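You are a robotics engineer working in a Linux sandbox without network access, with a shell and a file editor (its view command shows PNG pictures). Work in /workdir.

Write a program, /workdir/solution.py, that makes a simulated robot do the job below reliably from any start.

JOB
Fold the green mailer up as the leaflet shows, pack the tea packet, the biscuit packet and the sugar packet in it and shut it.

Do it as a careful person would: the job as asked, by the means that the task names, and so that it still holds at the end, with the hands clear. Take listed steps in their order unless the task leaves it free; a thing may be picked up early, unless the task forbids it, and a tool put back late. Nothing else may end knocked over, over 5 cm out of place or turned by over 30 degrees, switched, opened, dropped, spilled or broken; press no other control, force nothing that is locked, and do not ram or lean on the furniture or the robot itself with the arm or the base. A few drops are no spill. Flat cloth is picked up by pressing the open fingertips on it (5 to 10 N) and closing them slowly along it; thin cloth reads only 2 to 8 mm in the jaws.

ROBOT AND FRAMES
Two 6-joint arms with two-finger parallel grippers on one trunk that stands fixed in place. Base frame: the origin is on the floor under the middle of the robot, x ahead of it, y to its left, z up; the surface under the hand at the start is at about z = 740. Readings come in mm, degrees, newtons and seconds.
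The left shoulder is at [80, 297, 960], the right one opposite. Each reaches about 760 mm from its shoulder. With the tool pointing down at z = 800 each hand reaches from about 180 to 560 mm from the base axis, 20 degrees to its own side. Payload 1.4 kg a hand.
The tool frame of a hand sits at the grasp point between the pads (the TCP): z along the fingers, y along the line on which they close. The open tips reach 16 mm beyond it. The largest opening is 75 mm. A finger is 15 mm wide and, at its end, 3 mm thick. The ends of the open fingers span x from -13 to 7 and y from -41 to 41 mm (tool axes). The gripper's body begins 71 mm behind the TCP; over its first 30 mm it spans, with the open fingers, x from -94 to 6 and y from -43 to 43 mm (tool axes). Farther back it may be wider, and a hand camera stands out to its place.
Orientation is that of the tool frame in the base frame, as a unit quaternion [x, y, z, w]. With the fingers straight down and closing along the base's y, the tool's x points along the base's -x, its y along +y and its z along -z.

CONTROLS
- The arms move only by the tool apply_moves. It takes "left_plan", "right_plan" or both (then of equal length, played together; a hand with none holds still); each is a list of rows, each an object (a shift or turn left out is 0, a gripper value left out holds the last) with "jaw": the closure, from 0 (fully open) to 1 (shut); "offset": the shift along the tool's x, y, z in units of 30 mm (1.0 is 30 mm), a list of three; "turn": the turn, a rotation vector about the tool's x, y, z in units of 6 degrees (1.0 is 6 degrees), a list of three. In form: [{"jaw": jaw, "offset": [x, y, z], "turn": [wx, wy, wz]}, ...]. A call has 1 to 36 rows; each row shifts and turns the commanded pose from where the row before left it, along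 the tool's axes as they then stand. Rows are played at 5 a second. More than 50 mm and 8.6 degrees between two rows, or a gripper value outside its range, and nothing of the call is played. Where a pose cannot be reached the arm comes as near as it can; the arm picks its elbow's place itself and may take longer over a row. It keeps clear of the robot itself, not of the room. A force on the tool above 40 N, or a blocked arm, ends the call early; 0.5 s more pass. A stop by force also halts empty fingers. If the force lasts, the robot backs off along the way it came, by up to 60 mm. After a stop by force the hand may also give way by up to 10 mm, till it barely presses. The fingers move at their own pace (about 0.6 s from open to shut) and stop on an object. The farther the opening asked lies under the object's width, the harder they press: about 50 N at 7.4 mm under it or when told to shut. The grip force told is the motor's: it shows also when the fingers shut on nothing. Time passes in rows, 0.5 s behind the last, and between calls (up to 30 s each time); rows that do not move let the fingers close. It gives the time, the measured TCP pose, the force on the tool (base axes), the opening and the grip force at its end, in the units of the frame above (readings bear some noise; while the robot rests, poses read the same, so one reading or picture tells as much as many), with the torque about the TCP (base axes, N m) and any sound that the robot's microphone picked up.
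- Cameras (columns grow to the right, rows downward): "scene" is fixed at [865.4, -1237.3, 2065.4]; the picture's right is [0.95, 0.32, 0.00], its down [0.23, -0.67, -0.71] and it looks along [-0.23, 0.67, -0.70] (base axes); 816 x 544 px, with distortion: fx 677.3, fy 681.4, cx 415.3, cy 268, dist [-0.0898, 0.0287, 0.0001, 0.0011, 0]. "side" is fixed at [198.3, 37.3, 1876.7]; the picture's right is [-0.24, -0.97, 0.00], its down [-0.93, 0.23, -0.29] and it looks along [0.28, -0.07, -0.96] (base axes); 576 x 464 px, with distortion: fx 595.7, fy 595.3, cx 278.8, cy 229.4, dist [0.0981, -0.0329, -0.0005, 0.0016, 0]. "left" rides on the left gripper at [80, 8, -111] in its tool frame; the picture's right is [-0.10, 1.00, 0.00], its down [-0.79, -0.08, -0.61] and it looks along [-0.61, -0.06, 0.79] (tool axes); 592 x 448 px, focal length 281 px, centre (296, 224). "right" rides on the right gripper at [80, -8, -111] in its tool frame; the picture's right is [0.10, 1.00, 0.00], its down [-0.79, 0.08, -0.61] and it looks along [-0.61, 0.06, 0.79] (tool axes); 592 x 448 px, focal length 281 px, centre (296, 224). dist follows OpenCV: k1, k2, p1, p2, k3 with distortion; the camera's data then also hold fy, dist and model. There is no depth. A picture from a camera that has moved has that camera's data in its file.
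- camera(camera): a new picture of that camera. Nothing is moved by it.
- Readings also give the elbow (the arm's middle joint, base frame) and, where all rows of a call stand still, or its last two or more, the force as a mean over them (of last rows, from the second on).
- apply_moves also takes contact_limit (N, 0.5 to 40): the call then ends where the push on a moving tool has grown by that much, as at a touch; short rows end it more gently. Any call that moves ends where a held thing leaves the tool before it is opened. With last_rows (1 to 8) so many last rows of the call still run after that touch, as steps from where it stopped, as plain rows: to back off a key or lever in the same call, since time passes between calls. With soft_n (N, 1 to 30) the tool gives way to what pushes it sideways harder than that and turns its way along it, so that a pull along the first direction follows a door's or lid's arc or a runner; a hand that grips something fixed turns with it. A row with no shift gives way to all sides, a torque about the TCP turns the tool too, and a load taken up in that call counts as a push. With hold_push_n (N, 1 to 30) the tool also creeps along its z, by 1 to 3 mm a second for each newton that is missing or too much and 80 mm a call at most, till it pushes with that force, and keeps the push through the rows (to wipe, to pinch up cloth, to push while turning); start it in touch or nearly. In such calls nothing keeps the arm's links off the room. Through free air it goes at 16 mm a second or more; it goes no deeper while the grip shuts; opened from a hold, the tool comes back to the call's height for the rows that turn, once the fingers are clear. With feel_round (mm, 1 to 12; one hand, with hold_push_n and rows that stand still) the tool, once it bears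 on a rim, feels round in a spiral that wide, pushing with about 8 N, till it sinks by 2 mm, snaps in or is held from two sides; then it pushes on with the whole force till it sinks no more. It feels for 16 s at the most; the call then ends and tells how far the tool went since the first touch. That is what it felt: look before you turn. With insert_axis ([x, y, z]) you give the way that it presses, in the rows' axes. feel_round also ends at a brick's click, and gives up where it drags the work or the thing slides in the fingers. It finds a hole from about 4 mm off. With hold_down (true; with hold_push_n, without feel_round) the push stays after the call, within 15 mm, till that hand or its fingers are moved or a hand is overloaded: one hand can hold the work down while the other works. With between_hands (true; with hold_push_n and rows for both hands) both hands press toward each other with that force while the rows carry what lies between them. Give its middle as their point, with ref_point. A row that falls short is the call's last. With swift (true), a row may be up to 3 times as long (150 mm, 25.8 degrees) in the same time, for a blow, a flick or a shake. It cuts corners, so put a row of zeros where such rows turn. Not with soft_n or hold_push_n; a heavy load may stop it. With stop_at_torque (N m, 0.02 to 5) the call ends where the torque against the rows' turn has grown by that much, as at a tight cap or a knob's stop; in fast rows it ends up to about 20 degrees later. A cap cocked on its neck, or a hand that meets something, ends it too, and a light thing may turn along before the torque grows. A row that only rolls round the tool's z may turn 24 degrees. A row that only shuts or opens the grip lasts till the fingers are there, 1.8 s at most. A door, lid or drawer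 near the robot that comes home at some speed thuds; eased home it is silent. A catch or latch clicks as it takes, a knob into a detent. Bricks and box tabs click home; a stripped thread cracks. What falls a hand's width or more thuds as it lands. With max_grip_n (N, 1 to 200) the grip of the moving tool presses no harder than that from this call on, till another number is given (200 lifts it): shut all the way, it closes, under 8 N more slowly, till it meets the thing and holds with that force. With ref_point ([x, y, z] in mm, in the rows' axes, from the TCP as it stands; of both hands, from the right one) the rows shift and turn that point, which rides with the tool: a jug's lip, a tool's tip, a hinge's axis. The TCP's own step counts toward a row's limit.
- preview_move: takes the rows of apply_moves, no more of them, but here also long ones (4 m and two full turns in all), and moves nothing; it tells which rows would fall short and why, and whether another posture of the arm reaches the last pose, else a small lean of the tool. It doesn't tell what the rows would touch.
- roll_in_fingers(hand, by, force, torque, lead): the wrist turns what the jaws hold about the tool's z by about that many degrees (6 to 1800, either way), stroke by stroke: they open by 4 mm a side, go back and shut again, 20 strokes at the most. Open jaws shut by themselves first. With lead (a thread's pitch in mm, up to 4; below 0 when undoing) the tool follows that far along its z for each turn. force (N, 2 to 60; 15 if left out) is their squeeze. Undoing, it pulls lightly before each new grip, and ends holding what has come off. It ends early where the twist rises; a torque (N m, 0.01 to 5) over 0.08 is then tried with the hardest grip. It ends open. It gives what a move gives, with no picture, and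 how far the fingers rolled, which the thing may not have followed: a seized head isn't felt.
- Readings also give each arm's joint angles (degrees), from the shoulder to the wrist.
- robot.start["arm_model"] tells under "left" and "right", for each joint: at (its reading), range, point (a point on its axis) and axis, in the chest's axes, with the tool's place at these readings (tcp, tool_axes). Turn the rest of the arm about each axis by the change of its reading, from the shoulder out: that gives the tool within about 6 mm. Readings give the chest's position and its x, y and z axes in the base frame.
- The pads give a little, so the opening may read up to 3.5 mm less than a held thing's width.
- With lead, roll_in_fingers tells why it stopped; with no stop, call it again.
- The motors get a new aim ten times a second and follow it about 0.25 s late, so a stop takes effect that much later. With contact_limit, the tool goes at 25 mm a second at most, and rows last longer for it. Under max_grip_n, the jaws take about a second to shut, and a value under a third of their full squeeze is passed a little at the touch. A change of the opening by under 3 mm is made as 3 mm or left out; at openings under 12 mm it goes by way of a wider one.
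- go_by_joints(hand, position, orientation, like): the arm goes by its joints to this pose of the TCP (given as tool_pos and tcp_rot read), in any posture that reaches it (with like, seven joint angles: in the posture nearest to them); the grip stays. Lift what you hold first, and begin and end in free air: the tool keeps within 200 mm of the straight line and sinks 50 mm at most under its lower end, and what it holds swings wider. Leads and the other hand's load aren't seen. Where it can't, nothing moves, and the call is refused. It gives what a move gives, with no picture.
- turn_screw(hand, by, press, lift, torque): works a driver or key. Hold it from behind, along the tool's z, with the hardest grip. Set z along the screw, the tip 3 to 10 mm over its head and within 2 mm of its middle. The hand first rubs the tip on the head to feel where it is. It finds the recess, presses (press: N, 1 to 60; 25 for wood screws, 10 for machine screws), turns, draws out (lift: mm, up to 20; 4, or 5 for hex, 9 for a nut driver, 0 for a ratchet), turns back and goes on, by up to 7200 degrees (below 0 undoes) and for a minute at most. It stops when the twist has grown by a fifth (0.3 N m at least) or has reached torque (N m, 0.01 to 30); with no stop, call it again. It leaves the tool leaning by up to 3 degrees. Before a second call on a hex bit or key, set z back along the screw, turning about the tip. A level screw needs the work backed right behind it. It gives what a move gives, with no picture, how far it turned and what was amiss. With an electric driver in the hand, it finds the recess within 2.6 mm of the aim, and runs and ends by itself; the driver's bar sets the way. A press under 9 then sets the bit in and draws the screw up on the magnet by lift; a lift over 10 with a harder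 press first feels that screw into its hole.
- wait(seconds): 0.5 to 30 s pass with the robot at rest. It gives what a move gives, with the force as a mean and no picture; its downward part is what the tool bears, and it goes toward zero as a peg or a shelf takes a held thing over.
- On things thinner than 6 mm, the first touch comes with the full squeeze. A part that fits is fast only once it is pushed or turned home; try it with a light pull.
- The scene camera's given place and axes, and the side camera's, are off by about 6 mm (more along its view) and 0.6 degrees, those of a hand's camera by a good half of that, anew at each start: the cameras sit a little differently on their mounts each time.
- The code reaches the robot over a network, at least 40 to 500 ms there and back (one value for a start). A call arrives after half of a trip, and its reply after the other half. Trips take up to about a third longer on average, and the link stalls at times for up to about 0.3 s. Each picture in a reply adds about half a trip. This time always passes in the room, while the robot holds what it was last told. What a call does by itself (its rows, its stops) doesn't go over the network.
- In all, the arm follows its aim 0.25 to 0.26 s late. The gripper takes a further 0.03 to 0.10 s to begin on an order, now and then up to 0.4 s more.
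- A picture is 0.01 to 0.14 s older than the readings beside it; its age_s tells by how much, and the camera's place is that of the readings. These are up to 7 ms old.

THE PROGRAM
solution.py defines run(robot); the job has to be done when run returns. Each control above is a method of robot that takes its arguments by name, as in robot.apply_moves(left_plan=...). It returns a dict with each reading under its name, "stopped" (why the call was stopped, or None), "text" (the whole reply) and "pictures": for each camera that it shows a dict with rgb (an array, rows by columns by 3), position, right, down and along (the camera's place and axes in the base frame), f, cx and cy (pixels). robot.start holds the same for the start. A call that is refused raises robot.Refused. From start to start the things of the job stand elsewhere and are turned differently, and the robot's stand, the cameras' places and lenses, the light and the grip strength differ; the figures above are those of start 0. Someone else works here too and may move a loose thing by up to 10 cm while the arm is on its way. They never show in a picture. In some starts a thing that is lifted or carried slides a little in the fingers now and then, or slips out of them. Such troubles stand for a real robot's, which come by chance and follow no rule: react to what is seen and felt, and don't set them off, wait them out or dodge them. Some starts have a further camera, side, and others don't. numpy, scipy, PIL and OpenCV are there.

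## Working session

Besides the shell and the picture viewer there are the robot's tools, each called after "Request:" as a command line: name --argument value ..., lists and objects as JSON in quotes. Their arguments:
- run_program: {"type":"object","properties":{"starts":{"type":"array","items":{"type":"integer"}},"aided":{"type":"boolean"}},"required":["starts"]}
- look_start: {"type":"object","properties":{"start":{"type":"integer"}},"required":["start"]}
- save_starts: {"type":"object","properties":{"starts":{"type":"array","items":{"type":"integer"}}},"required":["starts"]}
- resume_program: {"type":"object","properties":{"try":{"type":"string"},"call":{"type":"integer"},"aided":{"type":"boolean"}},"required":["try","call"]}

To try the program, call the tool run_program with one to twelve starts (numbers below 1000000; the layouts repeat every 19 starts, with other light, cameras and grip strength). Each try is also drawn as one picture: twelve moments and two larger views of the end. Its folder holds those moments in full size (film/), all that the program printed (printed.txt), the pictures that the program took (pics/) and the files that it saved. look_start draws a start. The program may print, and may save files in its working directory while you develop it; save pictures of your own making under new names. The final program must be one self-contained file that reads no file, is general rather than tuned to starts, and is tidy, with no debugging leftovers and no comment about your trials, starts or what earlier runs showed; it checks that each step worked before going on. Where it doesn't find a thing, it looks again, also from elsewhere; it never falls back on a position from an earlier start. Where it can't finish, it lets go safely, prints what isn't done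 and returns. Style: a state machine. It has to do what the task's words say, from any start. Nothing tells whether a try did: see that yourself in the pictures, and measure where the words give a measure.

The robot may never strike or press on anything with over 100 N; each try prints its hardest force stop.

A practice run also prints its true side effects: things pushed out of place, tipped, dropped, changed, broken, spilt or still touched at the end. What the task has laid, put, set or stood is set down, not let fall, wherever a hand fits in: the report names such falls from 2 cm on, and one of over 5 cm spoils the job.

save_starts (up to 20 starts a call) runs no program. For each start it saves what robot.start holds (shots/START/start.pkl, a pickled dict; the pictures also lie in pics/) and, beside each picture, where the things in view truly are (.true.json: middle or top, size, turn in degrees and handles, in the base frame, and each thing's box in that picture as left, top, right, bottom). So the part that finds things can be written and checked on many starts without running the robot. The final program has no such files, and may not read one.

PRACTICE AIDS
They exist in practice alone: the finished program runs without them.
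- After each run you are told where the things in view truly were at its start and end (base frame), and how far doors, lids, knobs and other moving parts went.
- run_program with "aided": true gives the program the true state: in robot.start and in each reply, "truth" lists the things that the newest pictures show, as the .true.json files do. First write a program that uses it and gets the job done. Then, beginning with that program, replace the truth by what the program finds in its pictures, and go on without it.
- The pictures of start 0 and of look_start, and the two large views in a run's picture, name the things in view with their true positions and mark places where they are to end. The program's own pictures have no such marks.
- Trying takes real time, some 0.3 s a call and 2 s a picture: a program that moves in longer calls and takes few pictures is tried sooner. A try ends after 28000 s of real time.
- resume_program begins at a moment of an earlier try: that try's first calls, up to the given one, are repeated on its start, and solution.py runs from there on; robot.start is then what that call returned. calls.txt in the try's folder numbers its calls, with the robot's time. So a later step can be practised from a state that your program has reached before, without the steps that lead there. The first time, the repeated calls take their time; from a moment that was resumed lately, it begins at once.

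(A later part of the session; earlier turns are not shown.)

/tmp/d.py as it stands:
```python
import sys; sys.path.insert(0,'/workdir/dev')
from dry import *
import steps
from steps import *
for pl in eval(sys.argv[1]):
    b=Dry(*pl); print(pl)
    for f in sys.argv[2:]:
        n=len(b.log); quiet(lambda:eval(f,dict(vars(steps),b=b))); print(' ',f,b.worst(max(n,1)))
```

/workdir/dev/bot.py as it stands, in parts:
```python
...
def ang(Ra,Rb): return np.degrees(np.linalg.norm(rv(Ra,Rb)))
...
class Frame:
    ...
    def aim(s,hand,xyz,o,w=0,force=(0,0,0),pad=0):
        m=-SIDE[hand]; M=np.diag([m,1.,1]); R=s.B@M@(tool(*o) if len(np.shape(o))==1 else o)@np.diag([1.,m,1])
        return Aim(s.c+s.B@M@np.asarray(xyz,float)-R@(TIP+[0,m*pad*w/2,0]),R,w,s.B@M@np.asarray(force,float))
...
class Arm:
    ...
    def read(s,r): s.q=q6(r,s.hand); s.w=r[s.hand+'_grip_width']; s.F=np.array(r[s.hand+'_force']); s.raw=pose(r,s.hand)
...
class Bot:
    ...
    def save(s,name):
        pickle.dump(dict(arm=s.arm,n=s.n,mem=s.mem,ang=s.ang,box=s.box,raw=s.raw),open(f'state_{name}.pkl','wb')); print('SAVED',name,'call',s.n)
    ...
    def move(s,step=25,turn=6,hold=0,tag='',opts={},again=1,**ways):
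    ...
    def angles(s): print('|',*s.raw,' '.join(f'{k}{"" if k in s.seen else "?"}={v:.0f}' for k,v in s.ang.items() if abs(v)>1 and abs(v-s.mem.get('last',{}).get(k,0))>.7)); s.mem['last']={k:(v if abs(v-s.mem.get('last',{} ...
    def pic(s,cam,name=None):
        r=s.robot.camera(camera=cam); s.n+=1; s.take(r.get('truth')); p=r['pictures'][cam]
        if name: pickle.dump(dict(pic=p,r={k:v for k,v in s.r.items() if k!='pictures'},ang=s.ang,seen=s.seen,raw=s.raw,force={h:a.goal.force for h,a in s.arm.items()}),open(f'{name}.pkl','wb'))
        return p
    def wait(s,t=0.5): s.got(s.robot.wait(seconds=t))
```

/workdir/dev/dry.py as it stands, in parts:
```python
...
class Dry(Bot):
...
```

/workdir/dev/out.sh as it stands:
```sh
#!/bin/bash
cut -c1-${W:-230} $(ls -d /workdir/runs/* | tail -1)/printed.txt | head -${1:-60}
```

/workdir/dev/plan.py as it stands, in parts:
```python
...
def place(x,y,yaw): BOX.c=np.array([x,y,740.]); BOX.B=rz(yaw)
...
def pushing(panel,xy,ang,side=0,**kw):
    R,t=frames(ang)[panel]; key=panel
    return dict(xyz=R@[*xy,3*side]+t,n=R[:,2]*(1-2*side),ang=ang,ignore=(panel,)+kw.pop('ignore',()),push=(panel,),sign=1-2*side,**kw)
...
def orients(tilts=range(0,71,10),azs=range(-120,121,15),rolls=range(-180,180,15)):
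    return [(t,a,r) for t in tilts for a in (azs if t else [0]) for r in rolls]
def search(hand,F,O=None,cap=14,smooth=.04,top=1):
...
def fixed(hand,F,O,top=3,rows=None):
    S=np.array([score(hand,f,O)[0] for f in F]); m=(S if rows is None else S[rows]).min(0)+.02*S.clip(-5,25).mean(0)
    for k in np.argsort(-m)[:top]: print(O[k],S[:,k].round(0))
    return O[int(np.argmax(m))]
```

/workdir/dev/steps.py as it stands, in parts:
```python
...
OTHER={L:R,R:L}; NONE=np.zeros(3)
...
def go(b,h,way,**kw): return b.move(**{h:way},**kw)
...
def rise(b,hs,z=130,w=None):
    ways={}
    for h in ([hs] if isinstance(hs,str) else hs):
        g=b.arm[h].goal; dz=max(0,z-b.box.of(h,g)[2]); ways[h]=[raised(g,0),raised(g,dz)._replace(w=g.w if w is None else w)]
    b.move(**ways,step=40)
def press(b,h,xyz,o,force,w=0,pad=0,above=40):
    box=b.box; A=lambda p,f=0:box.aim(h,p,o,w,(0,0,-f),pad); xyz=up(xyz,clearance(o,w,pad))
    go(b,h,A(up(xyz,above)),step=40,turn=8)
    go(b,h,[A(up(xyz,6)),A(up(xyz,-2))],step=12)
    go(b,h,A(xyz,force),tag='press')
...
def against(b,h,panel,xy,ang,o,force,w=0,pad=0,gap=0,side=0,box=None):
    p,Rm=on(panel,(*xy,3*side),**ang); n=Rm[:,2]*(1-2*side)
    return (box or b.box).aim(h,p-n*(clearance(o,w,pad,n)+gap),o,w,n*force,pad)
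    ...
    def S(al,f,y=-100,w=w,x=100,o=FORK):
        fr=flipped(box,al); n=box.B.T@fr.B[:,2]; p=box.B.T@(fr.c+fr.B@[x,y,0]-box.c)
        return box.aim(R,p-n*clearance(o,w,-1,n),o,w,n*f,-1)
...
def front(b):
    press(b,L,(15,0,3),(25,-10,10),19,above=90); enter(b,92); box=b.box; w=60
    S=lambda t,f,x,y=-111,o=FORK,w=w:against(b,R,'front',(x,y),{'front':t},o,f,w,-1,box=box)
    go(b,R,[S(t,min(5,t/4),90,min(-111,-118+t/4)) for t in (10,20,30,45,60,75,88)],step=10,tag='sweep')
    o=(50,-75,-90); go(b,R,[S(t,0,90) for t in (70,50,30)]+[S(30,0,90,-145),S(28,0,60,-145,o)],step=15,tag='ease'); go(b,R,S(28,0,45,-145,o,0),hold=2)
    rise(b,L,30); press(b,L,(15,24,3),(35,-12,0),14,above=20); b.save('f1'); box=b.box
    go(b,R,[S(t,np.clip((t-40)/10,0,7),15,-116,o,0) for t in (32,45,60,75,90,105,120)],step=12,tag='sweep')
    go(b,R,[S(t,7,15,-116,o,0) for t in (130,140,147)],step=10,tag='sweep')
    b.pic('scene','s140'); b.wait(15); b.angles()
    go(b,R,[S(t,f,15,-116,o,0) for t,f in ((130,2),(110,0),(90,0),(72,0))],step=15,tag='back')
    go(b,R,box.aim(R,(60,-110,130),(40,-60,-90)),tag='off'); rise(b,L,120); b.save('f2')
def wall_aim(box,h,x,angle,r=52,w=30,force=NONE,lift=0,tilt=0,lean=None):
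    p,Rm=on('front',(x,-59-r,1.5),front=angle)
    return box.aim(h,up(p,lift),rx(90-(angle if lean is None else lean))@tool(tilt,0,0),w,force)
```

Request:
run_program --starts '[12]' --aided true

```text
start 12: the program ran to its end; ended at 236 s after 96 calls; force stops 0; side effects: none; picture: runs/036_start12/film.png
truly, at the start (base frame, mm): green mailer middle [408.0, 50.0, 741.0], turned -90.0 degrees; tea packet middle [303.0, 476.0, 748.0], turned 45.0 degrees; green mailer inside top [412.0, 50.0, 743.0], turned -90.0 degrees; biscuit packet middle [433.0, 354.0, 748.0], turned -27.0 degrees; sugar packet middle [297.0, -202.0, 748.0], turned -116.0 degrees; green mailer right front ear middle [314.0, -67.0, 741.0], turned to -0.0 degrees (shut 90.0, open 0.0); green mailer front wall middle [313.0, 49.0, 741.0], turned to -0.0 degrees (shut 90.0, open 0.0); green mailer right outer wall middle [408.0, -80.0, 741.0], turned to -0.0 degrees (shut 90.0, open 0.0); green mailer left inner wall middle [407.0, 259.0, 741.0], turned to 0.0 degrees (shut 90.0, open 0.0); green mailer right wall top middle [408.0, -120.0, 741.0], turned to 0.0 degrees (shut 90.0, open 0.0); green mailer left wall top middle [407.0, 220.0, 741.0], turned to 0.0 degrees (shut 90.0, open 0.0); green mailer left front ear middle [313.0, 166.0, 741.0], turned to -0.0 degrees (shut 90.0, open 0.0); green mailer right inner wall middle [408.0, -159.0, 741.0], turned to 0.0 degrees (shut 90.0, open 0.0); green mailer left outer wall middle [407.0, 180.0, 741.0], turned to -0.0 degrees (shut 90.0, open 0.0); green mailer right back ear middle [502.0, -66.0, 741.0], turned to 0.0 degrees (shut 90.0, open 0.0); green mailer back wall middle [503.0, 50.0, 741.0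], turned to -0.0 degrees (shut 90.0, open 0.0)
truly, at the end (base frame, mm): green mailer middle [427.0, 54.0, 741.0], turned -42.0 degrees; tea packet middle [303.0, 476.0, 748.0], turned 45.0 degrees; green mailer inside top [430.0, 57.0, 743.0], turned -42.0 degrees; biscuit packet middle [468.0, 452.0, 748.0], turned 0.0 degrees; sugar packet middle [403.0, -396.0, 748.0], turned 180.0 degrees; green mailer lid middle [489.0, 122.0, 868.0], turned to 0.3 degrees (shut 90.0, open 0.0); green mailer left lid wing middle [408.0, 195.0, 868.0], turned to 0.1 degrees (shut 90.0, open 0.0); green mailer back wall middle [473.0, 104.0, 777.0], turned to 75.1 degrees (shut 90.0, open 0.0); green mailer tuck flap middle [505.0, 139.0, 955.0], turned to -1.2 degrees (shut 90.0, open 0.0); green mailer front wall middle [372.0, -7.0, 770.0], turned to 51.1 degrees (shut 90.0, open 0.0); green mailer left back ear middle [387.0, 183.0, 775.0], turned to -1.0 degrees (shut 90.0, open 0.0); green mailer right front ear middle [462.0, -80.0, 773.0], turned to 14.8 degrees (shut 90.0, open 0.0); green mailer right lid wing middle [570.0, 49.0, 867.0], turned to 0.1 degrees (shut 90.0, open 0.0); green mailer left outer wall middle [331.0, 141.0, 742.0], turned to 0.1 degrees (shut 90.0, open 0.0); green mailer left front ear middle [286.0, 72.0, 769.0], turned to 0.0 degrees (shut 90.0, open 0.0); green mailer right back ear middle [559.0, 26.0, 775.0], turned to -1.0 degrees (shut 90.0, open 0.0)
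truly, parts that move: green mailer right front ear turns from 90 (shut) to 0 (open) degrees: -0 at the start, -0 to 22.8 on the way, 14.8 at the end; green mailer front wall turns from 90 (shut) to 0 (open) degrees: -0 at the start, -0 to 98.4 on the way, 51.1 at the end; green mailer right outer wall turns from 90 (shut) to 0 (open) degrees: -0 at the start, -0 to 0.2 on the way, 0 at the end; green mailer left inner wall turns from 90 (shut) to 0 (open) degrees: 0 at the start, 0 to 0 on the way, -0 at the end; green mailer right wall top turns from 90 (shut) to 0 (open) degrees: 0 at the start, 0 to 0.1 on the way, 0 at the end; green mailer left wall top turns from 90 (shut) to 0 (open) degrees: 0 at the start, -0.1 to 0 on the way, -0.1 at the end; green mailer left front ear turns from 90 (shut) to 0 (open) degrees: -0 at the start, -0 to 0.1 on the way, 0 at the end; green mailer right inner wall turns from 90 (shut) to 0 (open) degrees: 0 at the start, 0 to 0 on the way, -0 at the end
-2.9] F[-0.4 -3.2  0.4] w60 | [435.0, 69.0, 792.0] -51.0 59 back=59
57 away l at[230.4 104.8 100.2] e[0.2 0.4 0.2] F[-0.6  2.1 -1.2] w0 | [433.0, 68.0, 791.0] -51.0 57 back?=56
58 topple r at[ 68.9 -97.5  20.7] e[-0.9  0.5 -0.5] F[-1.3 -0.7  1.2] w25 | [412.0, 51.0, 751.0] -51.0 9 
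59 out r at[  71.4 -140.8   21.4] e[-1.3 -1.4  0.3] F[-0.6  1.1 -2.7] w25 | [410.0, 50.0, 742.0] -52.0 0 
SAVED t call 59
63 press r at[ -2.7 -34.7   2.9] e[-1.9 -2.3 -2.3] F[-0.8  3.4  6.1] w0 | [410.0, 49.0, 741.0] -52.0 0 back=53
64 behind l at[ 53.  127.8  58.6] e[-2.   1.8  1. ] F[ 2.8 -3.5  0.9] w0 | [410.0, 49.0, 741.0] -52.0 0 
66 sweep l at[54.2 69.5 83.6] e[-0.8 -4.6 -3.9] F[-0.5  3.3 -0.9] w0 | [410.0, 49.0, 741.0] -52.0 0 back=87
67 sweep l at[55.4 22.6 76.2] e[ 1.5 -6.7 -6.6] F[-0.9  4.8 -1. ] w0 | [409.0, 49.0, 741.0] -51.0 0 back=120
68 sweep l at[57.  -1.8 56.5] e[0.7 6.3 5.4] F[3.9 5.7 7.7] w0 | [408.0, 46.0, 741.0] -51.0 0 back=140 bearL=-10 lid=-8
| [407.0, 46.0, 741.0] -50.0 0 back=141 bearL=-12 lid=-9
71 ease l at[ 51.3 103.8  81.3] e[-0.6 -1.1  2. ] F[ 1.6 -4.8  0.9] w0 | [407.0, 46.0, 741.0] -50.0 0 bearR=-1 back=81 bearL=-1 tuck=-1
72 off l at[221.   64.7 112.6] e[-2.5  2.7  2.6] F[-0.5  1.5  0. ] w0 | [407.0, 46.0, 741.0] -50.0 0 
SAVED k call 73
76 press l at[15.8 -1.8  5.2] e[-1.2 -0.6 -1.4] F[ 0.6 -0.3 23.9] w0 | [410.0, 45.0, 741.0] -51.0 0 back=80
80 under r at[ 123.5 -100.9   26.9] e[ 0.4  1.8 -0.2] F[-0.3 -1.   2.1] w60 | [410.0, 45.0, 741.0] -51.0 0 
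81 in r at[  88.8 -106.2   26.1] e[ 1.6 -1.4 -2. ] F[ 4.3 -1.3 -2.2] w60 | [410.0, 45.0, 741.0] -51.0 0 fearR=17 front=6
82 sweep r at[ 87.4 -57.2  73.2] e[ 3.7 -2.  -6.6] F[ 0.2 -6.   0.1] w60 | [412.0, 46.0, 741.0] -50.0 0 fearR=19 front=79
83 ease r at[  51.3 -118.9   64.9] e[-1.1  1.4  1.7] F[ 0.7 -0.9 -2.9] w60 | [412.0, 46.0, 741.0] -50.0 0 fearR=15 front=38
88 press l at[10.3 25.1  7.8] e[-5.4  0.5  0.5] F[ 1.3 -1.1 19.2] w0 | [412.0, 45.0, 741.0] -50.0 0 
SAVED f1 call 88
89 sweep r at[  8.9 -57.5  39. ] e[  1.8 -11.8 -13.8] F[ 0.7 -8.3  3.4] w0 | [423.0, 49.0, 742.0] -45.0 0 front=98 back=78
90 sweep r at[  6.6 -62.    0.4] e[ -0.6 -30.8 -35.3] F[-0.5 -9.6  3.4] w0 | [427.0, 53.0, 741.0] -42.0 0 front=71 back=76
| [427.0, 54.0, 741.0] -42.0 0 
93 back r at[  -2.9 -100.7   52.5] e[-1.3 -1.4 -1.7] F[ 0.6  2.7 -2. ] w0 | [427.0, 54.0, 741.0] -42.0 0 front=54 back=75
94 off r at[  36.4 -137.2  128.9] e[-2.6 -3.1 -1.1] F[ 0.3  0.9 -2.5] w0 | [427.0, 54.0, 741.0] -42.0 0 front=51
SAVED f2 call 95
```

```bash
cd /workdir; W=200 dev/out.sh 32 | tail -n +11
```

```text
21 drag l at[94.  72.3  7.3] e[-6.5  2.9  2.3] F[-2.5  5.7  9.4] w0 21 drag r at[100.6   9.8   2. ] e[-0.2  0.1 -3. ] F[ 1.9 -4.8  7.7] w0 | [413.0, 53.0, 741.0] -52.0 0 
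| [413.0, 53.0, 741.0] -52.0 0 
25 drag l at[ 75.8 107.7   7.7] e[-9.2  5.9  2.7] F[-1.8  5.7  8.3] w0 25 drag r at[ 84.1 -28.7   1.4] e[ 0.3 -5.7 -3.6] F[-3.3 -6.   8.5] w0 | [414.0, 52.0, 741.0] -51.0 0 
| [414.0, 52.0, 741.0] -51.0 0 
29 drag l at[ 74.6 109.8   7.7] e[-9.9  7.2  2.7] F[-3.   6.3  6.3] w0 29 drag r at[ 83.7 -29.    2.1] e[ 0.4 -5.3 -2.9] F[-1.1 -6.2 10.6] w0 | [414.0, 52.0, 741.0] -51.0 0 
| [414.0, 52.0, 741.0] -51.0 0 
SAVED b call 31
35 press l at[ 55.4 -93.6   4. ] e[ 0.4 -1.6 -2.1] F[ 0.6  0.2 25.4] w0 | [414.0, 52.0, 742.0] -51.0 0 
41 pry r at[114.4 -93.4  22.5] e[ 27.4  -2.  -28.4] F[10.4  6.   0.7] w41 | [414.0, 51.0, 742.0] -51.0 0 fearR=23
42 off r at[132.9 -97.4  73.7] e[ 7.1 -6.  -3.7] F[-1.9 -3.8 -0.8] w40 42 off l at[ 57.2 -92.8   3.6] e[ 1.5 -1.4 -2.5] F[ 1.6 -1.7 27. ] w0 | [414.0, 51.0, 742.0] -51.0 0 fearR=13
SAVED e call 43
46 press l at[ 28.7 104.5   6. ] e[-1.3  0.5 -1.3] F[-1.1  3.6 14.3] w0 | [414.0, 51.0, 742.0] -51.0 0 
50 under r at[ 124.  -102.9   26.7] e[ 0.9 -0.2  0. ] F[ 0.1 -2.5  2.2] w60 | [414.0, 51.0, 742.0] -51.0 0 fearR=14
51 in r at[  87.7 -110.5   26. ] e[-8.9 -5.9 -1.6] F[ 2.6 -0.1 -1.8] w60 | [413.0, 52.0, 743.0] -51.0 1 fearR=15 front=1 back=2
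52 flip r at[ 98.8  58.8 171.1] e[ 4.3 -0.2 -0.4] F[-1.5 -6.8  1.2] w60 | [477.0, 103.0, 796.0] -51.0 113 fearR=20 front=4 back=113
| [478.0, 103.0, 796.0] -51.0 114 
54 ease r at[ 94.4 -67.6 143.9] e[ 0.1  0.2 -0.2] F[ 1.   3.3 -1.6] w60 | [438.0, 71.0, 794.0] -51.0 63 fearR=15 front=1 back=62
55 fork r at[ 67.6 -57.4 126.3] e[-1.7 -2.5 -2.9] F[-0.4 -3.2  0.4] w60 | [435.0, 69.0, 792.0] -51.0 59 back=59
57 away l at[230.4 104.8 100.2] e[0.2 0.4 0.2] F[-0.6  2.1 -1.2] w0 | [433.0, 68.0, 791.0] -51.0 57 back?=56
58 topple r at[ 68.9 -97.5  20.7] e[-0.9  0.5 -0.5] F[-1.3 -0.7  1.2] w25 | [412.0, 51.0, 751.0] -51.0 9 
59 out r at[  71.4 -140.8   21.4] e[-1.3 -1.4  0.3] F[-0.6  1.1 -2.7] w25 | [410.0, 50.0, 742.0] -52.0 0 
SAVED t call 59
```

```bash
cd /workdir/dev; python3 - <<'EOF'
s=open('steps.py').read()
old=s[s.index("    rise(b,L,30); press(b,L,(15,24,3)"):s.index("def wall_aim")]
new='''    rise(b,L,30); press(b,L,(15,24,3),(35,-12,0),14,above=20); b.save('f1')
def sweep(b,h,ways,tag='sweep',step=12,share=.8):
    g=OTHER[h]; hold=b.arm[g].goal; base=hold.force*[0,0,1]
    for way in ways:
        f=way[-1].force*[1,1,0]; p0=b.arm[h].goal; n=max(1,int(sum(np.ceil(np.linalg.norm(y.p-x.p)/step) for x,y in zip([p0]+way,way)))); f0=b.arm[g].goal.force
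        b.move(**{h:way,g:[hold._replace(force=f0+(base-share*f-f0)*(k+1)/n) for k in range(n)]},step=step,tag=tag)
def front2(b,o=(55,-75,-90)):
    box=b.box; S=lambda t,f,y=-119:against(b,R,'front',(15,y),{'front':t},o,f,box=box)
    sweep(b,R,[[S(t,np.clip((t-38)/10.5,0,7.5)) for t in ts] for ts in ((32,45,60),(75,90),(105,120),(132,146))])
    b.pic('scene','s140'); b.wait(30); b.angles(); b.wait(30); b.angles()
    sweep(b,R,[[S(t,f) for t,f in ((130,3),(110,1),(90,0),(72,0))]],step=15,tag='back')
    go(b,R,box.aim(R,(60,-110,130),(40,-60,-90)),tag='off'); rise(b,L,120); b.save('f2')
'''
s=s.replace(old,new)
open('steps.py','w').write(s)
EOF
python3 /tmp/d.py "[(412,45,-50)]" "front(b)" "front2(b)"; cd ..; cat > solution.py <<'EOF'
import sys; sys.path.insert(0,'/workdir/dev')
from steps import *
def run(robot):
    b=Bot(robot,('036','f1')); print(b.ang)
    front2(b)
    for _ in range(3): b.wait(15); print(b.ang['front'],b.ang['back'])
    b.pic('scene','b')
EOF
```

```text
(412, 45, -50)
  front(b) joint 17@3go:9  board 21@10go:9  leaf 99@1go:9  hands 19@1go:9  dp 96@2press  
  front2(b) joint 20@15sweep  board 22@15sweep  leaf 99@15sweep  hands 32@19back  dp 98@17sweep  
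```

Request:
resume_program --try "036_start12" --call 88 --aided true

```text
start 12: the program ran to its end; ended at 331 s after 14 calls; force stops 0; side effects: none; picture: runs/037_start12/film.png
truly, at the start (base frame, mm): green mailer middle [408.0, 50.0, 741.0], turned -90.0 degrees; tea packet middle [303.0, 476.0, 748.0], turned 45.0 degrees; green mailer inside top [412.0, 50.0, 743.0], turned -90.0 degrees; biscuit packet middle [433.0, 354.0, 748.0], turned -27.0 degrees; sugar packet middle [297.0, -202.0, 748.0], turned -116.0 degrees; green mailer right front ear middle [314.0, -67.0, 741.0], turned to -0.0 degrees (shut 90.0, open 0.0); green mailer front wall middle [313.0, 49.0, 741.0], turned to -0.0 degrees (shut 90.0, open 0.0); green mailer right outer wall middle [408.0, -80.0, 741.0], turned to -0.0 degrees (shut 90.0, open 0.0); green mailer left inner wall middle [407.0, 259.0, 741.0], turned to 0.0 degrees (shut 90.0, open 0.0); green mailer right wall top middle [408.0, -120.0, 741.0], turned to 0.0 degrees (shut 90.0, open 0.0); green mailer left wall top middle [407.0, 220.0, 741.0], turned to 0.0 degrees (shut 90.0, open 0.0); green mailer left front ear middle [313.0, 166.0, 741.0], turned to -0.0 degrees (shut 90.0, open 0.0); green mailer right inner wall middle [408.0, -159.0, 741.0], turned to 0.0 degrees (shut 90.0, open 0.0); green mailer left outer wall middle [407.0, 180.0, 741.0], turned to -0.0 degrees (shut 90.0, open 0.0); green mailer right back ear middle [502.0, -66.0, 741.0], turned to 0.0 degrees (shut 90.0, open 0.0); green mailer back wall middle [503.0, 50.0, 741.0], turned to -0.0 degrees (shut 90.0, open 0.0)
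truly, at the end (base frame, mm): green mailer middle [414.0, 46.0, 741.0], turned -50.0 degrees; tea packet middle [303.0, 476.0, 748.0], turned 45.0 degrees; green mailer inside top [417.0, 49.0, 743.0], turned -50.0 degrees; biscuit packet middle [468.0, 452.0, 748.0], turned 0.0 degrees; sugar packet middle [403.0, -396.0, 748.0], turned 180.0 degrees; green mailer lid middle [479.0, 101.0, 869.0], turned to 0.5 degrees (shut 90.0, open 0.0); green mailer left lid wing middle [409.0, 185.0, 869.0], turned to 0.1 degrees (shut 90.0, open 0.0); green mailer tuck flap middle [493.0, 113.0, 958.0], turned to -1.1 degrees (shut 90.0, open 0.0); green mailer back wall middle [465.0, 89.0, 777.0], turned to 78.1 degrees (shut 90.0, open 0.0); green mailer front wall middle [367.0, 7.0, 778.0], turned to 86.9 degrees (shut 90.0, open 0.0); green mailer right front ear middle [440.0, -84.0, 776.0], turned to -6.7 degrees (shut 90.0, open 0.0); green mailer right lid wing middle [549.0, 18.0, 869.0], turned to 0.1 degrees (shut 90.0, open 0.0); green mailer left back ear middle [390.0, 178.0, 776.0], turned to -1.0 degrees (shut 90.0, open 0.0); green mailer left front ear middle [289.0, 93.0, 776.0], turned to -10.3 degrees (shut 90.0, open 0.0); green mailer right back ear middle [540.0, 0.0, 776.0], turned to -1.0 degrees (shut 90.0, open 0.0); green mailer left outer wall middle [330.0, 146.0, 742.0], turned to 0.0 degrees (shut 90.0, open 0.0)
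truly, parts that move: green mailer right front ear turns from 90 (shut) to 0 (open) degrees: -0 at the start, -25.4 to 22.8 on the way, -6.7 at the end; green mailer front wall turns from 90 (shut) to 0 (open) degrees: -0 at the start, -0 to 145.6 on the way, 86.9 at the end; green mailer right outer wall turns from 90 (shut) to 0 (open) degrees: -0 at the start, -0 to 0.2 on the way, 0 at the end; green mailer left inner wall turns from 90 (shut) to 0 (open) degrees: 0 at the start, 0 to 0 on the way, -0 at the end; green mailer right wall top turns from 90 (shut) to 0 (open) degrees: 0 at the start, 0 to 0.1 on the way, 0 at the end; green mailer left wall top turns from 90 (shut) to 0 (open) degrees: 0 at the start, -0.1 to 0.9 on the way, 0.8 at the end; green mailer left front ear turns from 90 (shut) to 0 (open) degrees: -0 at the start, -25.1 to 0.1 on the way, -10.3 at the end; green mailer right inner wall turns from 90 (shut) to 0 (open) degrees: 0 at the start, 0 to 0 on the way, -0 at the end
{'fearR': 15.2, 'front': 38.2, 'outerR': 0.0, 'innerL': -0.0, 'topR': 0.0, 'topL': -0.1, 'fearL': 0.1, 'innerR': -0.0, 'outerL': 0.1, 'bearR': -1.0, 'back': 79.0, 'bearL': -1.0, 'wingL': 0.1, 'lid': 0.5, 'wingR': 0.1, 'tuck': -1.3}
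89 sweep r at[ 15.9 -94.8  46.8] e[ 0.9 -1.6 -4.3] F[ 0.4 -1.6 -4. ] w0 89 sweep l at[10.2 23.2  7.5] e[-5.5 -1.4  0.2] F[ 3.6 -0.4 19.6] w0 | [412.0, 45.0, 741.0] -50.0 0 front=58
90 sweep r at[ 17.4 -63.9  58.7] e[ 2.4 -0.2 -2.8] F[ 0.3 -5.5  1.1] w0 90 sweep l at[ 9.3 21.9  7.8] e[-6.5 -2.7  0.5] F[ 2.   1.4 18.1] w0 | [412.0, 45.0, 741.0] -50.0 0 front=91
91 sweep r at[ 18.5 -33.6  49.3] e[ 2.8 -0.7 -6. ] F[ 0.1 -6.4  2.3] w0 91 sweep l at[ 8.7 21.3  7.6] e[-6.3 -2.7  0.4] F[ 2.1  3.2 17. ] w0 | [412.0, 46.0, 741.0] -50.0 0 fearR=2 front=121 back=78
92 sweep r at[ 18.  -16.2  34.8] e[ 2.2 -4.2 -3.5] F[ 0.8 -9.9 10. ] w0 92 sweep l at[ 7.8 22.7  8.3] e[-7.2 -1.3  1. ] F[ 1.3  0.6 17.5] w0 | [412.0, 46.0, 741.0] -50.0 0 fearR=-16 front=143 fearL=-15
| [413.0, 46.0, 741.0] -50.0 0 fearR=-25 front=145 fearL=-24
| [414.0, 46.0, 741.0] -50.0 0 
96 back r at[ 12.9 -84.9  56.7] e[-1.6 -0.5 -0.4] F[-0.8  2.2 -1.4] w0 96 back l at[ 9.7 25.5  8.4] e[-6.6  3.   1.1] F[ 1.6 -2.2 17.8] w0 | [414.0, 46.0, 741.0] -50.0 0 fearR=-7 front=87 fearL=-10
97 off r at[  58.1 -115.9  130.5] e[-1.4 -3.7  0.5] F[-1.3 -0.5 -1.9] w0 | [414.0, 46.0, 741.0] -50.0 0 
SAVED f2 call 98
86.9 78.1
86.9 78.1
86.9 78.1
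```

```bash
cd /workdir/dev; cat > /tmp/t.py <<'EOF'
import sys; sys.path.insert(0,'/workdir/dev')
from dry import *
from steps import *
import plan
from plan import *
place(400,10,-90); b=Dry(400,10,-90)
W={'front':85,'back':82}
for xy in ((20,0),(60,0)):
  F=[dict(xyz=(*xy,3),n=(0,0,-1),ang=W,ignore=('base','outerL','outerR'))]
  o=fixed(L,F,orients(range(0,41,10),range(-45,46,15),range(-180,180,15)),top=2)
o=(22,0,0); hold=b.box.aim(L,(20,0,3),o)
O=orients(range(20,66,5),range(-45,46,15),range(-180,180,15))
for ear,y in (('fearR',-80),('bearR',80)):
  F=[pushing(ear,(133,y),{**W,ear:t},other=hold) for t in (0,30,60,90,120,140)]
  fixed(R,F,O); fixed(R,F,O,rows=[1,2,3,4,5],top=1); search(R,F,O,smooth=.08)
EOF
time python3 /tmp/t.py
```

```text
(20, 0, 0) [21.]
(10, 0, 0) [21.]
(20, 0, 0) [21.]
(10, 0, 0) [21.]
(50, -30, -120) [1. 8. 7. 7. 7. 5.]
(45, -30, -135) [ 5. 12. 10. 10. 10.  1.]
(40, -30, -135) [ 4. 21. 19. 16. 13.  1.]
(45, -15, -120) [-62.  14.  19.  19.  19.  15.]
[133. -62.  22.] (45, -45, -120) slack 9 joint,table,card,room,other [13. 16.  9. 25. 82.] best 15
[128. -41.  24.] (45, -30, -120) slack 18 joint,table,card,room,other [28. 18. 18. 75. 82.] best 21
[113. -24.  26.] (45, -15, -120) slack 19 joint,table,card,room,other [44. 20. 19. 83. 82.] best 28
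[ 92. -18.  26.] (45, -15, -120) slack 19 joint,table,card,room,other [47. 20. 19. 82. 82.] best 28
[ 70. -23.  26.] (45, -15, -120) slack 19 joint,table,card,room,other [47. 20. 19. 80. 68.] best 23
[ 58. -32.  25.] (45, -15, -120) slack 15 joint,table,card,room,other [45. 19. 15. 79. 58.] best 16

(45, 0, -120) [-2. 17. 17.  5. -2. -2.]
(50, 0, -120) [-1. 10. 14. 12. -2. -2.]
(40, 15, -180) [-0. 13. 16.  5. -2. -2.]
(65, -30, -90) [-62.   5.  15.  15.  15.  12.]
[133.  63.  22.] (45, 15, -105) slack 9 joint,table,card,room,other [26. 27. 11. 19. 82.] best 10
[128.  42.  25.] (50, 0, -90) slack 20 joint,table,card,room,other [38. 38. 20. 58. 82.] best 26
[113.  26.  27.] (55, -15, -90) slack 22 joint,table,card,room,other [38. 33. 22. 73. 82.] best 28
[92. 19. 28.] (60, -30, -90) slack 24 joint,table,card,room,other [40. 27. 25. 48. 82.] best 25
[70. 24. 28.] (65, -30, -90) slack 15 joint,table,card,room,other [30. 19. 16. 29. 71.] best 15
[58. 33. 26.] (65, -30, -90) slack 12 joint,table,card,room,other [30. 18. 12. 28. 64.] best 12

real	0m39.516s
user	0m36.631s
sys	0m3.321s
```

```bash
cd /workdir; ls; ls runs | tail -5; wc -l dev/*.py; cat dev/bot.py
```

```text
dev
pics
runs
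shots
solution.py
start0
tmp
033_start12
034_start12
035_start12
036_start12
037_start12
   20 dev/avg.py
  131 dev/bot.py
   29 dev/calfit.py
   25 dev/calfit2.py
   21 dev/common.py
   37 dev/dry.py
   82 dev/geo.py
   18 dev/herr.py
   39 dev/kin.py
  108 dev/lib.py
   11 dev/m.py
   72 dev/model.py
   18 dev/mont.py
   91 dev/plan.py
  140 dev/steps.py
  842 total
import numpy as np, pickle, re, glob
from collections import namedtuple
from kin import *
np.set_printoptions(precision=1,suppress=True,linewidth=200)
GIVE=np.degrees(1/np.array([80,80,80,20,17,10.]))
FLEX=np.array([0,0,.05,.5,.3,.8])
STICK=np.array([[0.35,1.4,0.95,0.95,0.95,0.65],[0.35,1.15,0.7,0.95,0.95,0.65]])
SLOW=np.array([0,0,0,.6,.1,.3])
TIP=np.array([0.5,0,15.])
DRY=[]
Aim=namedtuple('Aim','p R w force')
def cs(a): return np.cos(np.radians(a))
def sn(a): return np.sin(np.radians(a))
def rv(Ra,Rb): return Rot.from_matrix(Ra.T@Rb).as_rotvec()
def ang(Ra,Rb): return np.degrees(np.linalg.norm(rv(Ra,Rb)))
def blend(a,b,u):
    R=a.R@rotv(rv(a.R,b.R)*u)
    return Aim((1-u)*(a.p+a.R@TIP)+u*(b.p+b.R@TIP)-R@TIP,R,a.w+(b.w-a.w)*u,a.force+(b.force-a.force)*u)
def tool(tilt,az,roll): return rz(az)@ry(tilt)@rz(roll)@np.diag([1.,-1,-1])
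def sag(hand,q):
    p,R,pts,B=fk(hand,q,True); axes=[np.array([0,0,-SIDE[hand]]),B[:,1],B[:,1],B[:,1],-SIDE[hand]*B[:,0],-SIDE[hand]*R[:,2]]
    com=p+R@[-30,0,-110]; piv=[pts[0],pts[0],pts[1],pts[2],pts[3],pts[3]]
    return FLEX*np.array([np.cross(com-o,[0,0,-.0098])@a for o,a in zip(piv,axes)])
def clearance(o,w=0,pad=0,toward=(0,0,-1)):
    R=tool(*o) if len(np.shape(o))==1 else o
    ys=(0,2*pad) if pad and w>5 else (-w/2-2,w/2+2)
    return max(R@[x-TIP[0],y,16-TIP[2]]@toward for x in (-4.5,6.5) for y in ys)
class Halt(Exception): pass
class Frame:
    def __init__(s,c,B): s.c,s.B=np.array(c,float),B
    def aim(s,hand,xyz,o,w=0,force=(0,0,0),pad=0):
        m=-SIDE[hand]; M=np.diag([m,1.,1]); R=s.B@M@(tool(*o) if len(np.shape(o))==1 else o)@np.diag([1.,m,1])
        return Aim(s.c+s.B@M@np.asarray(xyz,float)-R@(TIP+[0,m*pad*w/2,0]),R,w,s.B@M@np.asarray(force,float))
    def of(s,hand,a,pad=0):
        m=-SIDE[hand]; return s.B.T@(a.p+a.R@(TIP+[0,m*pad*a.w/2,0])-s.c)*[m,1,1]
class Arm:
    def __init__(s,hand,r):
        s.hand=hand; s.offset=np.zeros(6); s.lead=np.zeros(6); s.read(r)
        s.sent=Aim(*pose(r,hand),r[hand+'_grip_width'],np.zeros(3)); s.goal=s.here()
    def read(s,r): s.q=q6(r,s.hand); s.w=r[s.hand+'_grip_width']; s.F=np.array(r[s.hand+'_force']); s.raw=pose(r,s.hand)
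    def here(s,force=np.zeros(3)):
        q=s.q+s.offset+sag(s.hand,s.q)-FLEX*(jac(s.hand,s.q,TIP)[:3].T@force)
        return Aim(*fk(s.hand,q),s.w,np.array(force,float))
    def plan(s,a):
        q,margin=ik(s.hand,a.p,a.R)
        if margin<0 and not DRY: print('IK!',s.hand,round(margin),q)
        torque=jac(s.hand,q,TIP)[:3].T@a.force
        return q-s.offset-sag(s.hand,q)+FLEX*torque,torque
    def commands(s,start,path):
        out=[]; last,load=s.plan(start)
        if not start.force.any(): last=s.q
        for k,a in enumerate(path):
            q,torque=s.plan(a); change=q-last+.1*GIVE*(torque-load)
            moves=np.abs(change)>.08; s.lead=np.where(moves,np.sign(change),s.lead)
            extra=s.lead*np.where(s.lead<0,*STICK)
            rows=[np.where(moves,last,q)+GIVE*load]*(k==0)+[q+GIVE*torque+SLOW*(q-last)]+[q+GIVE*torque]*(k==len(path)-1)
            out+=[Aim(*fk(s.hand,np.clip(x+extra,LO+.5,HI-.5)),a.w,a.force) for x in rows]
            last=np.where(moves,q,last); load=np.where(moves,torque,load)
        return out
class Bot:
    def __init__(s,robot,state=None):
        s.robot=robot; s.r=robot.start; s.truth=robot.start.get('truth'); s.n=0; s.mem={}; s.quiet=False; s.ang={}
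        s.arm={h:Arm(h,s.r) for h in SIDE}
        s.arm['left'].offset=np.array([.72,-.2,-.2,-.35,1.7,-.25]); s.arm['right'].offset=np.array([.25,.8,-.7,.7,1.55,-.7])
        for a in s.arm.values(): a.goal=a.here()
        if state: s.__dict__.update(pickle.load(open(glob.glob(f'/workdir/runs/{state[0]}*/state_{state[1]}.pkl')[0],'rb')))
        s.take(s.truth)
    def save(s,name):
        pickle.dump(dict(arm=s.arm,n=s.n,mem=s.mem,ang=s.ang,box=s.box,raw=s.raw),open(f'state_{name}.pkl','wb')); print('SAVED',name,'call',s.n)
    def take(s,truth):
        s.seen=[]
        for t in truth or []:
            if t['name']=='green mailer': s.box=Frame([*t['centre'][:2],740],rz(t['yaw'])); s.raw=(t['centre'],t['yaw'],t['tilt'])
            elif 'packet' in t['name'] and 'size' in t and 'centre' in t: s.mem[t['name'].split()[0]]=(np.array(t['centre']),t['yaw'],t['size'])
            elif 'now' in t:
                w=t['name'].split()[2:]; side={'left':'L','right':'R'}.get(w[0],''); w=' '.join(w[1:] if side else w)
                n={'front wall':'front','back wall':'back','lid':'lid','front ear':'fear','back ear':'bear','outer wall':'outer','inner wall':'inner','wall top':'top','lid wing':'wing'}.get(w,'tuck')+side
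                s.ang[n]=t['now']; s.seen.append(n)
    def got(s,r):
        s.r=r; s.n+=1; s.take(r.get('truth'))
        for a in s.arm.values(): a.read(r)
    def move(s,step=25,turn=6,hold=0,tag='',opts={},again=1,**ways):
        seq={}; paths={}
        for h,way in ways.items():
            arm=s.arm[h]; path=[]; start=arm.goal
            for b in ([way] if isinstance(way,Aim) else way):
                a=arm.goal; n=max(1,int(np.ceil(max(np.linalg.norm(b.p+b.R@TIP-a.p-a.R@TIP)/step,ang(a.R,b.R)/turn,np.linalg.norm(b.force-a.force)/6))))
                path+=[blend(a,b,k/n) for k in range(1,n+1)]; arm.goal=b
            seq[h]=arm.commands(start,path); paths[h]=path
        n=max(map(len,seq.values()))+hold; rows={h:[] for h in seq}; prev={h:s.arm[h].sent for h in seq}
        for k in range(n):
            nxt={h:v[min(k,len(v)-1)] for h,v in seq.items()}
            m=max(1,*(int(np.ceil(max(np.linalg.norm(nxt[h].p-prev[h].p)/48,ang(nxt[h].R,prev[h].R)/8.4))) for h in seq))
            for h in seq: rows[h]+=[blend(prev[h],nxt[h],(i+1)/m) for i in range(m)]
            prev=nxt
        if s.check(rows,paths,tag): return s.r
        for i in range(0,len(rows[h]),36):
            args={}; chain={h:[s.arm[h].sent]+rows[h][i:i+36] for h in rows}
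            for h,c in chain.items():
                args[h+'_plan']=[{'offset':(a.R.T@(b.p-a.p)/30).tolist(),'turn':(np.degrees(rv(a.R,b.R))/6).tolist(),'jaw':float(np.clip(1-b.w/75,0,1))} for a,b in zip(c,c[1:])]; s.arm[h].sent=c[-1]
            s.got(s.robot.apply_moves(**args,**opts))
            extra=[l for l in s.r['text'].split('\n') if not re.match(r'(stops so far|t:|left_|right_|chest|left joints|right joints)',l)]
            if extra: print('  !',' | '.join(extra)[:150])
            lost=[h for h in SIDE if h+' hand out of reach' in s.r['text']]
            why=s.r['stopped']
            if why or lost:
                for h in SIDE: a=s.arm[h]; print('  halt',h,s.box.of(h,a.here()),s.box.B.T@a.F,s.r[h+'_torque'],a.w)
                held={h:a.goal for h,a in s.arm.items() if h not in ways}
                for h in (SIDE if why else lost): s.resync(h)
                if not(again and why and 'passed its limit' in why): raise Halt(why or 'out of reach')
                if held: s.move(again=0,**held)
                rest={h:p[int(np.argmin([np.linalg.norm(a.p-s.arm[h].goal.p) for a in p])):] for h,p in paths.items()}
                return s.move(step,turn,hold,tag,opts,again-1,**rest)
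        if tag:
            for h in ways:
                a=s.arm[h]; t=a.here(a.goal.force); m=[-SIDE[h],1,1]
                print(f'{s.n} {tag} {h[0]} at{s.box.of(h,t)} e{s.box.of(h,t)-s.box.of(h,a.goal._replace(w=t.w))} F{s.box.B.T@a.F*m} w{a.w:.0f}',end=' ')
            s.angles()
        return s.r
    def resync(s,h):
        arm=s.arm[h]; p,R=arm.raw; p=p+[0,0,4]
        try: s.got(s.robot.go_by_joints(hand=h,position=p.tolist(),orientation=Rot.from_matrix(R).as_quat().tolist()))
        except s.robot.Refused as e: print('refused',e); p,R=arm.raw
        arm.sent=Aim(p,R,arm.sent.w,np.zeros(3)); arm.goal=arm.here()._replace(w=arm.sent.w); arm.lead*=0
    def check(s,rows,paths,tag): return False
    def angles(s): print('|',*s.raw,' '.join(f'{k}{"" if k in s.seen else "?"}={v:.0f}' for k,v in s.ang.items() if abs(v)>1 and abs(v-s.mem.get('last',{}).get(k,0))>.7)); s.mem['last']={k:(v if abs(v-s.mem.get('last',{}).get(k,0))>.7 else s.mem.get('last',{}).get(k,0)) for k,v in s.ang.items()}
    def pic(s,cam,name=None):
        r=s.robot.camera(camera=cam); s.n+=1; s.take(r.get('truth')); p=r['pictures'][cam]
        if name: pickle.dump(dict(pic=p,r={k:v for k,v in s.r.items() if k!='pictures'},ang=s.ang,seen=s.seen,raw=s.raw,force={h:a.goal.force for h,a in s.arm.items()}),open(f'{name}.pkl','wb'))
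        return p
    def wait(s,t=0.5): s.got(s.robot.wait(seconds=t))
```

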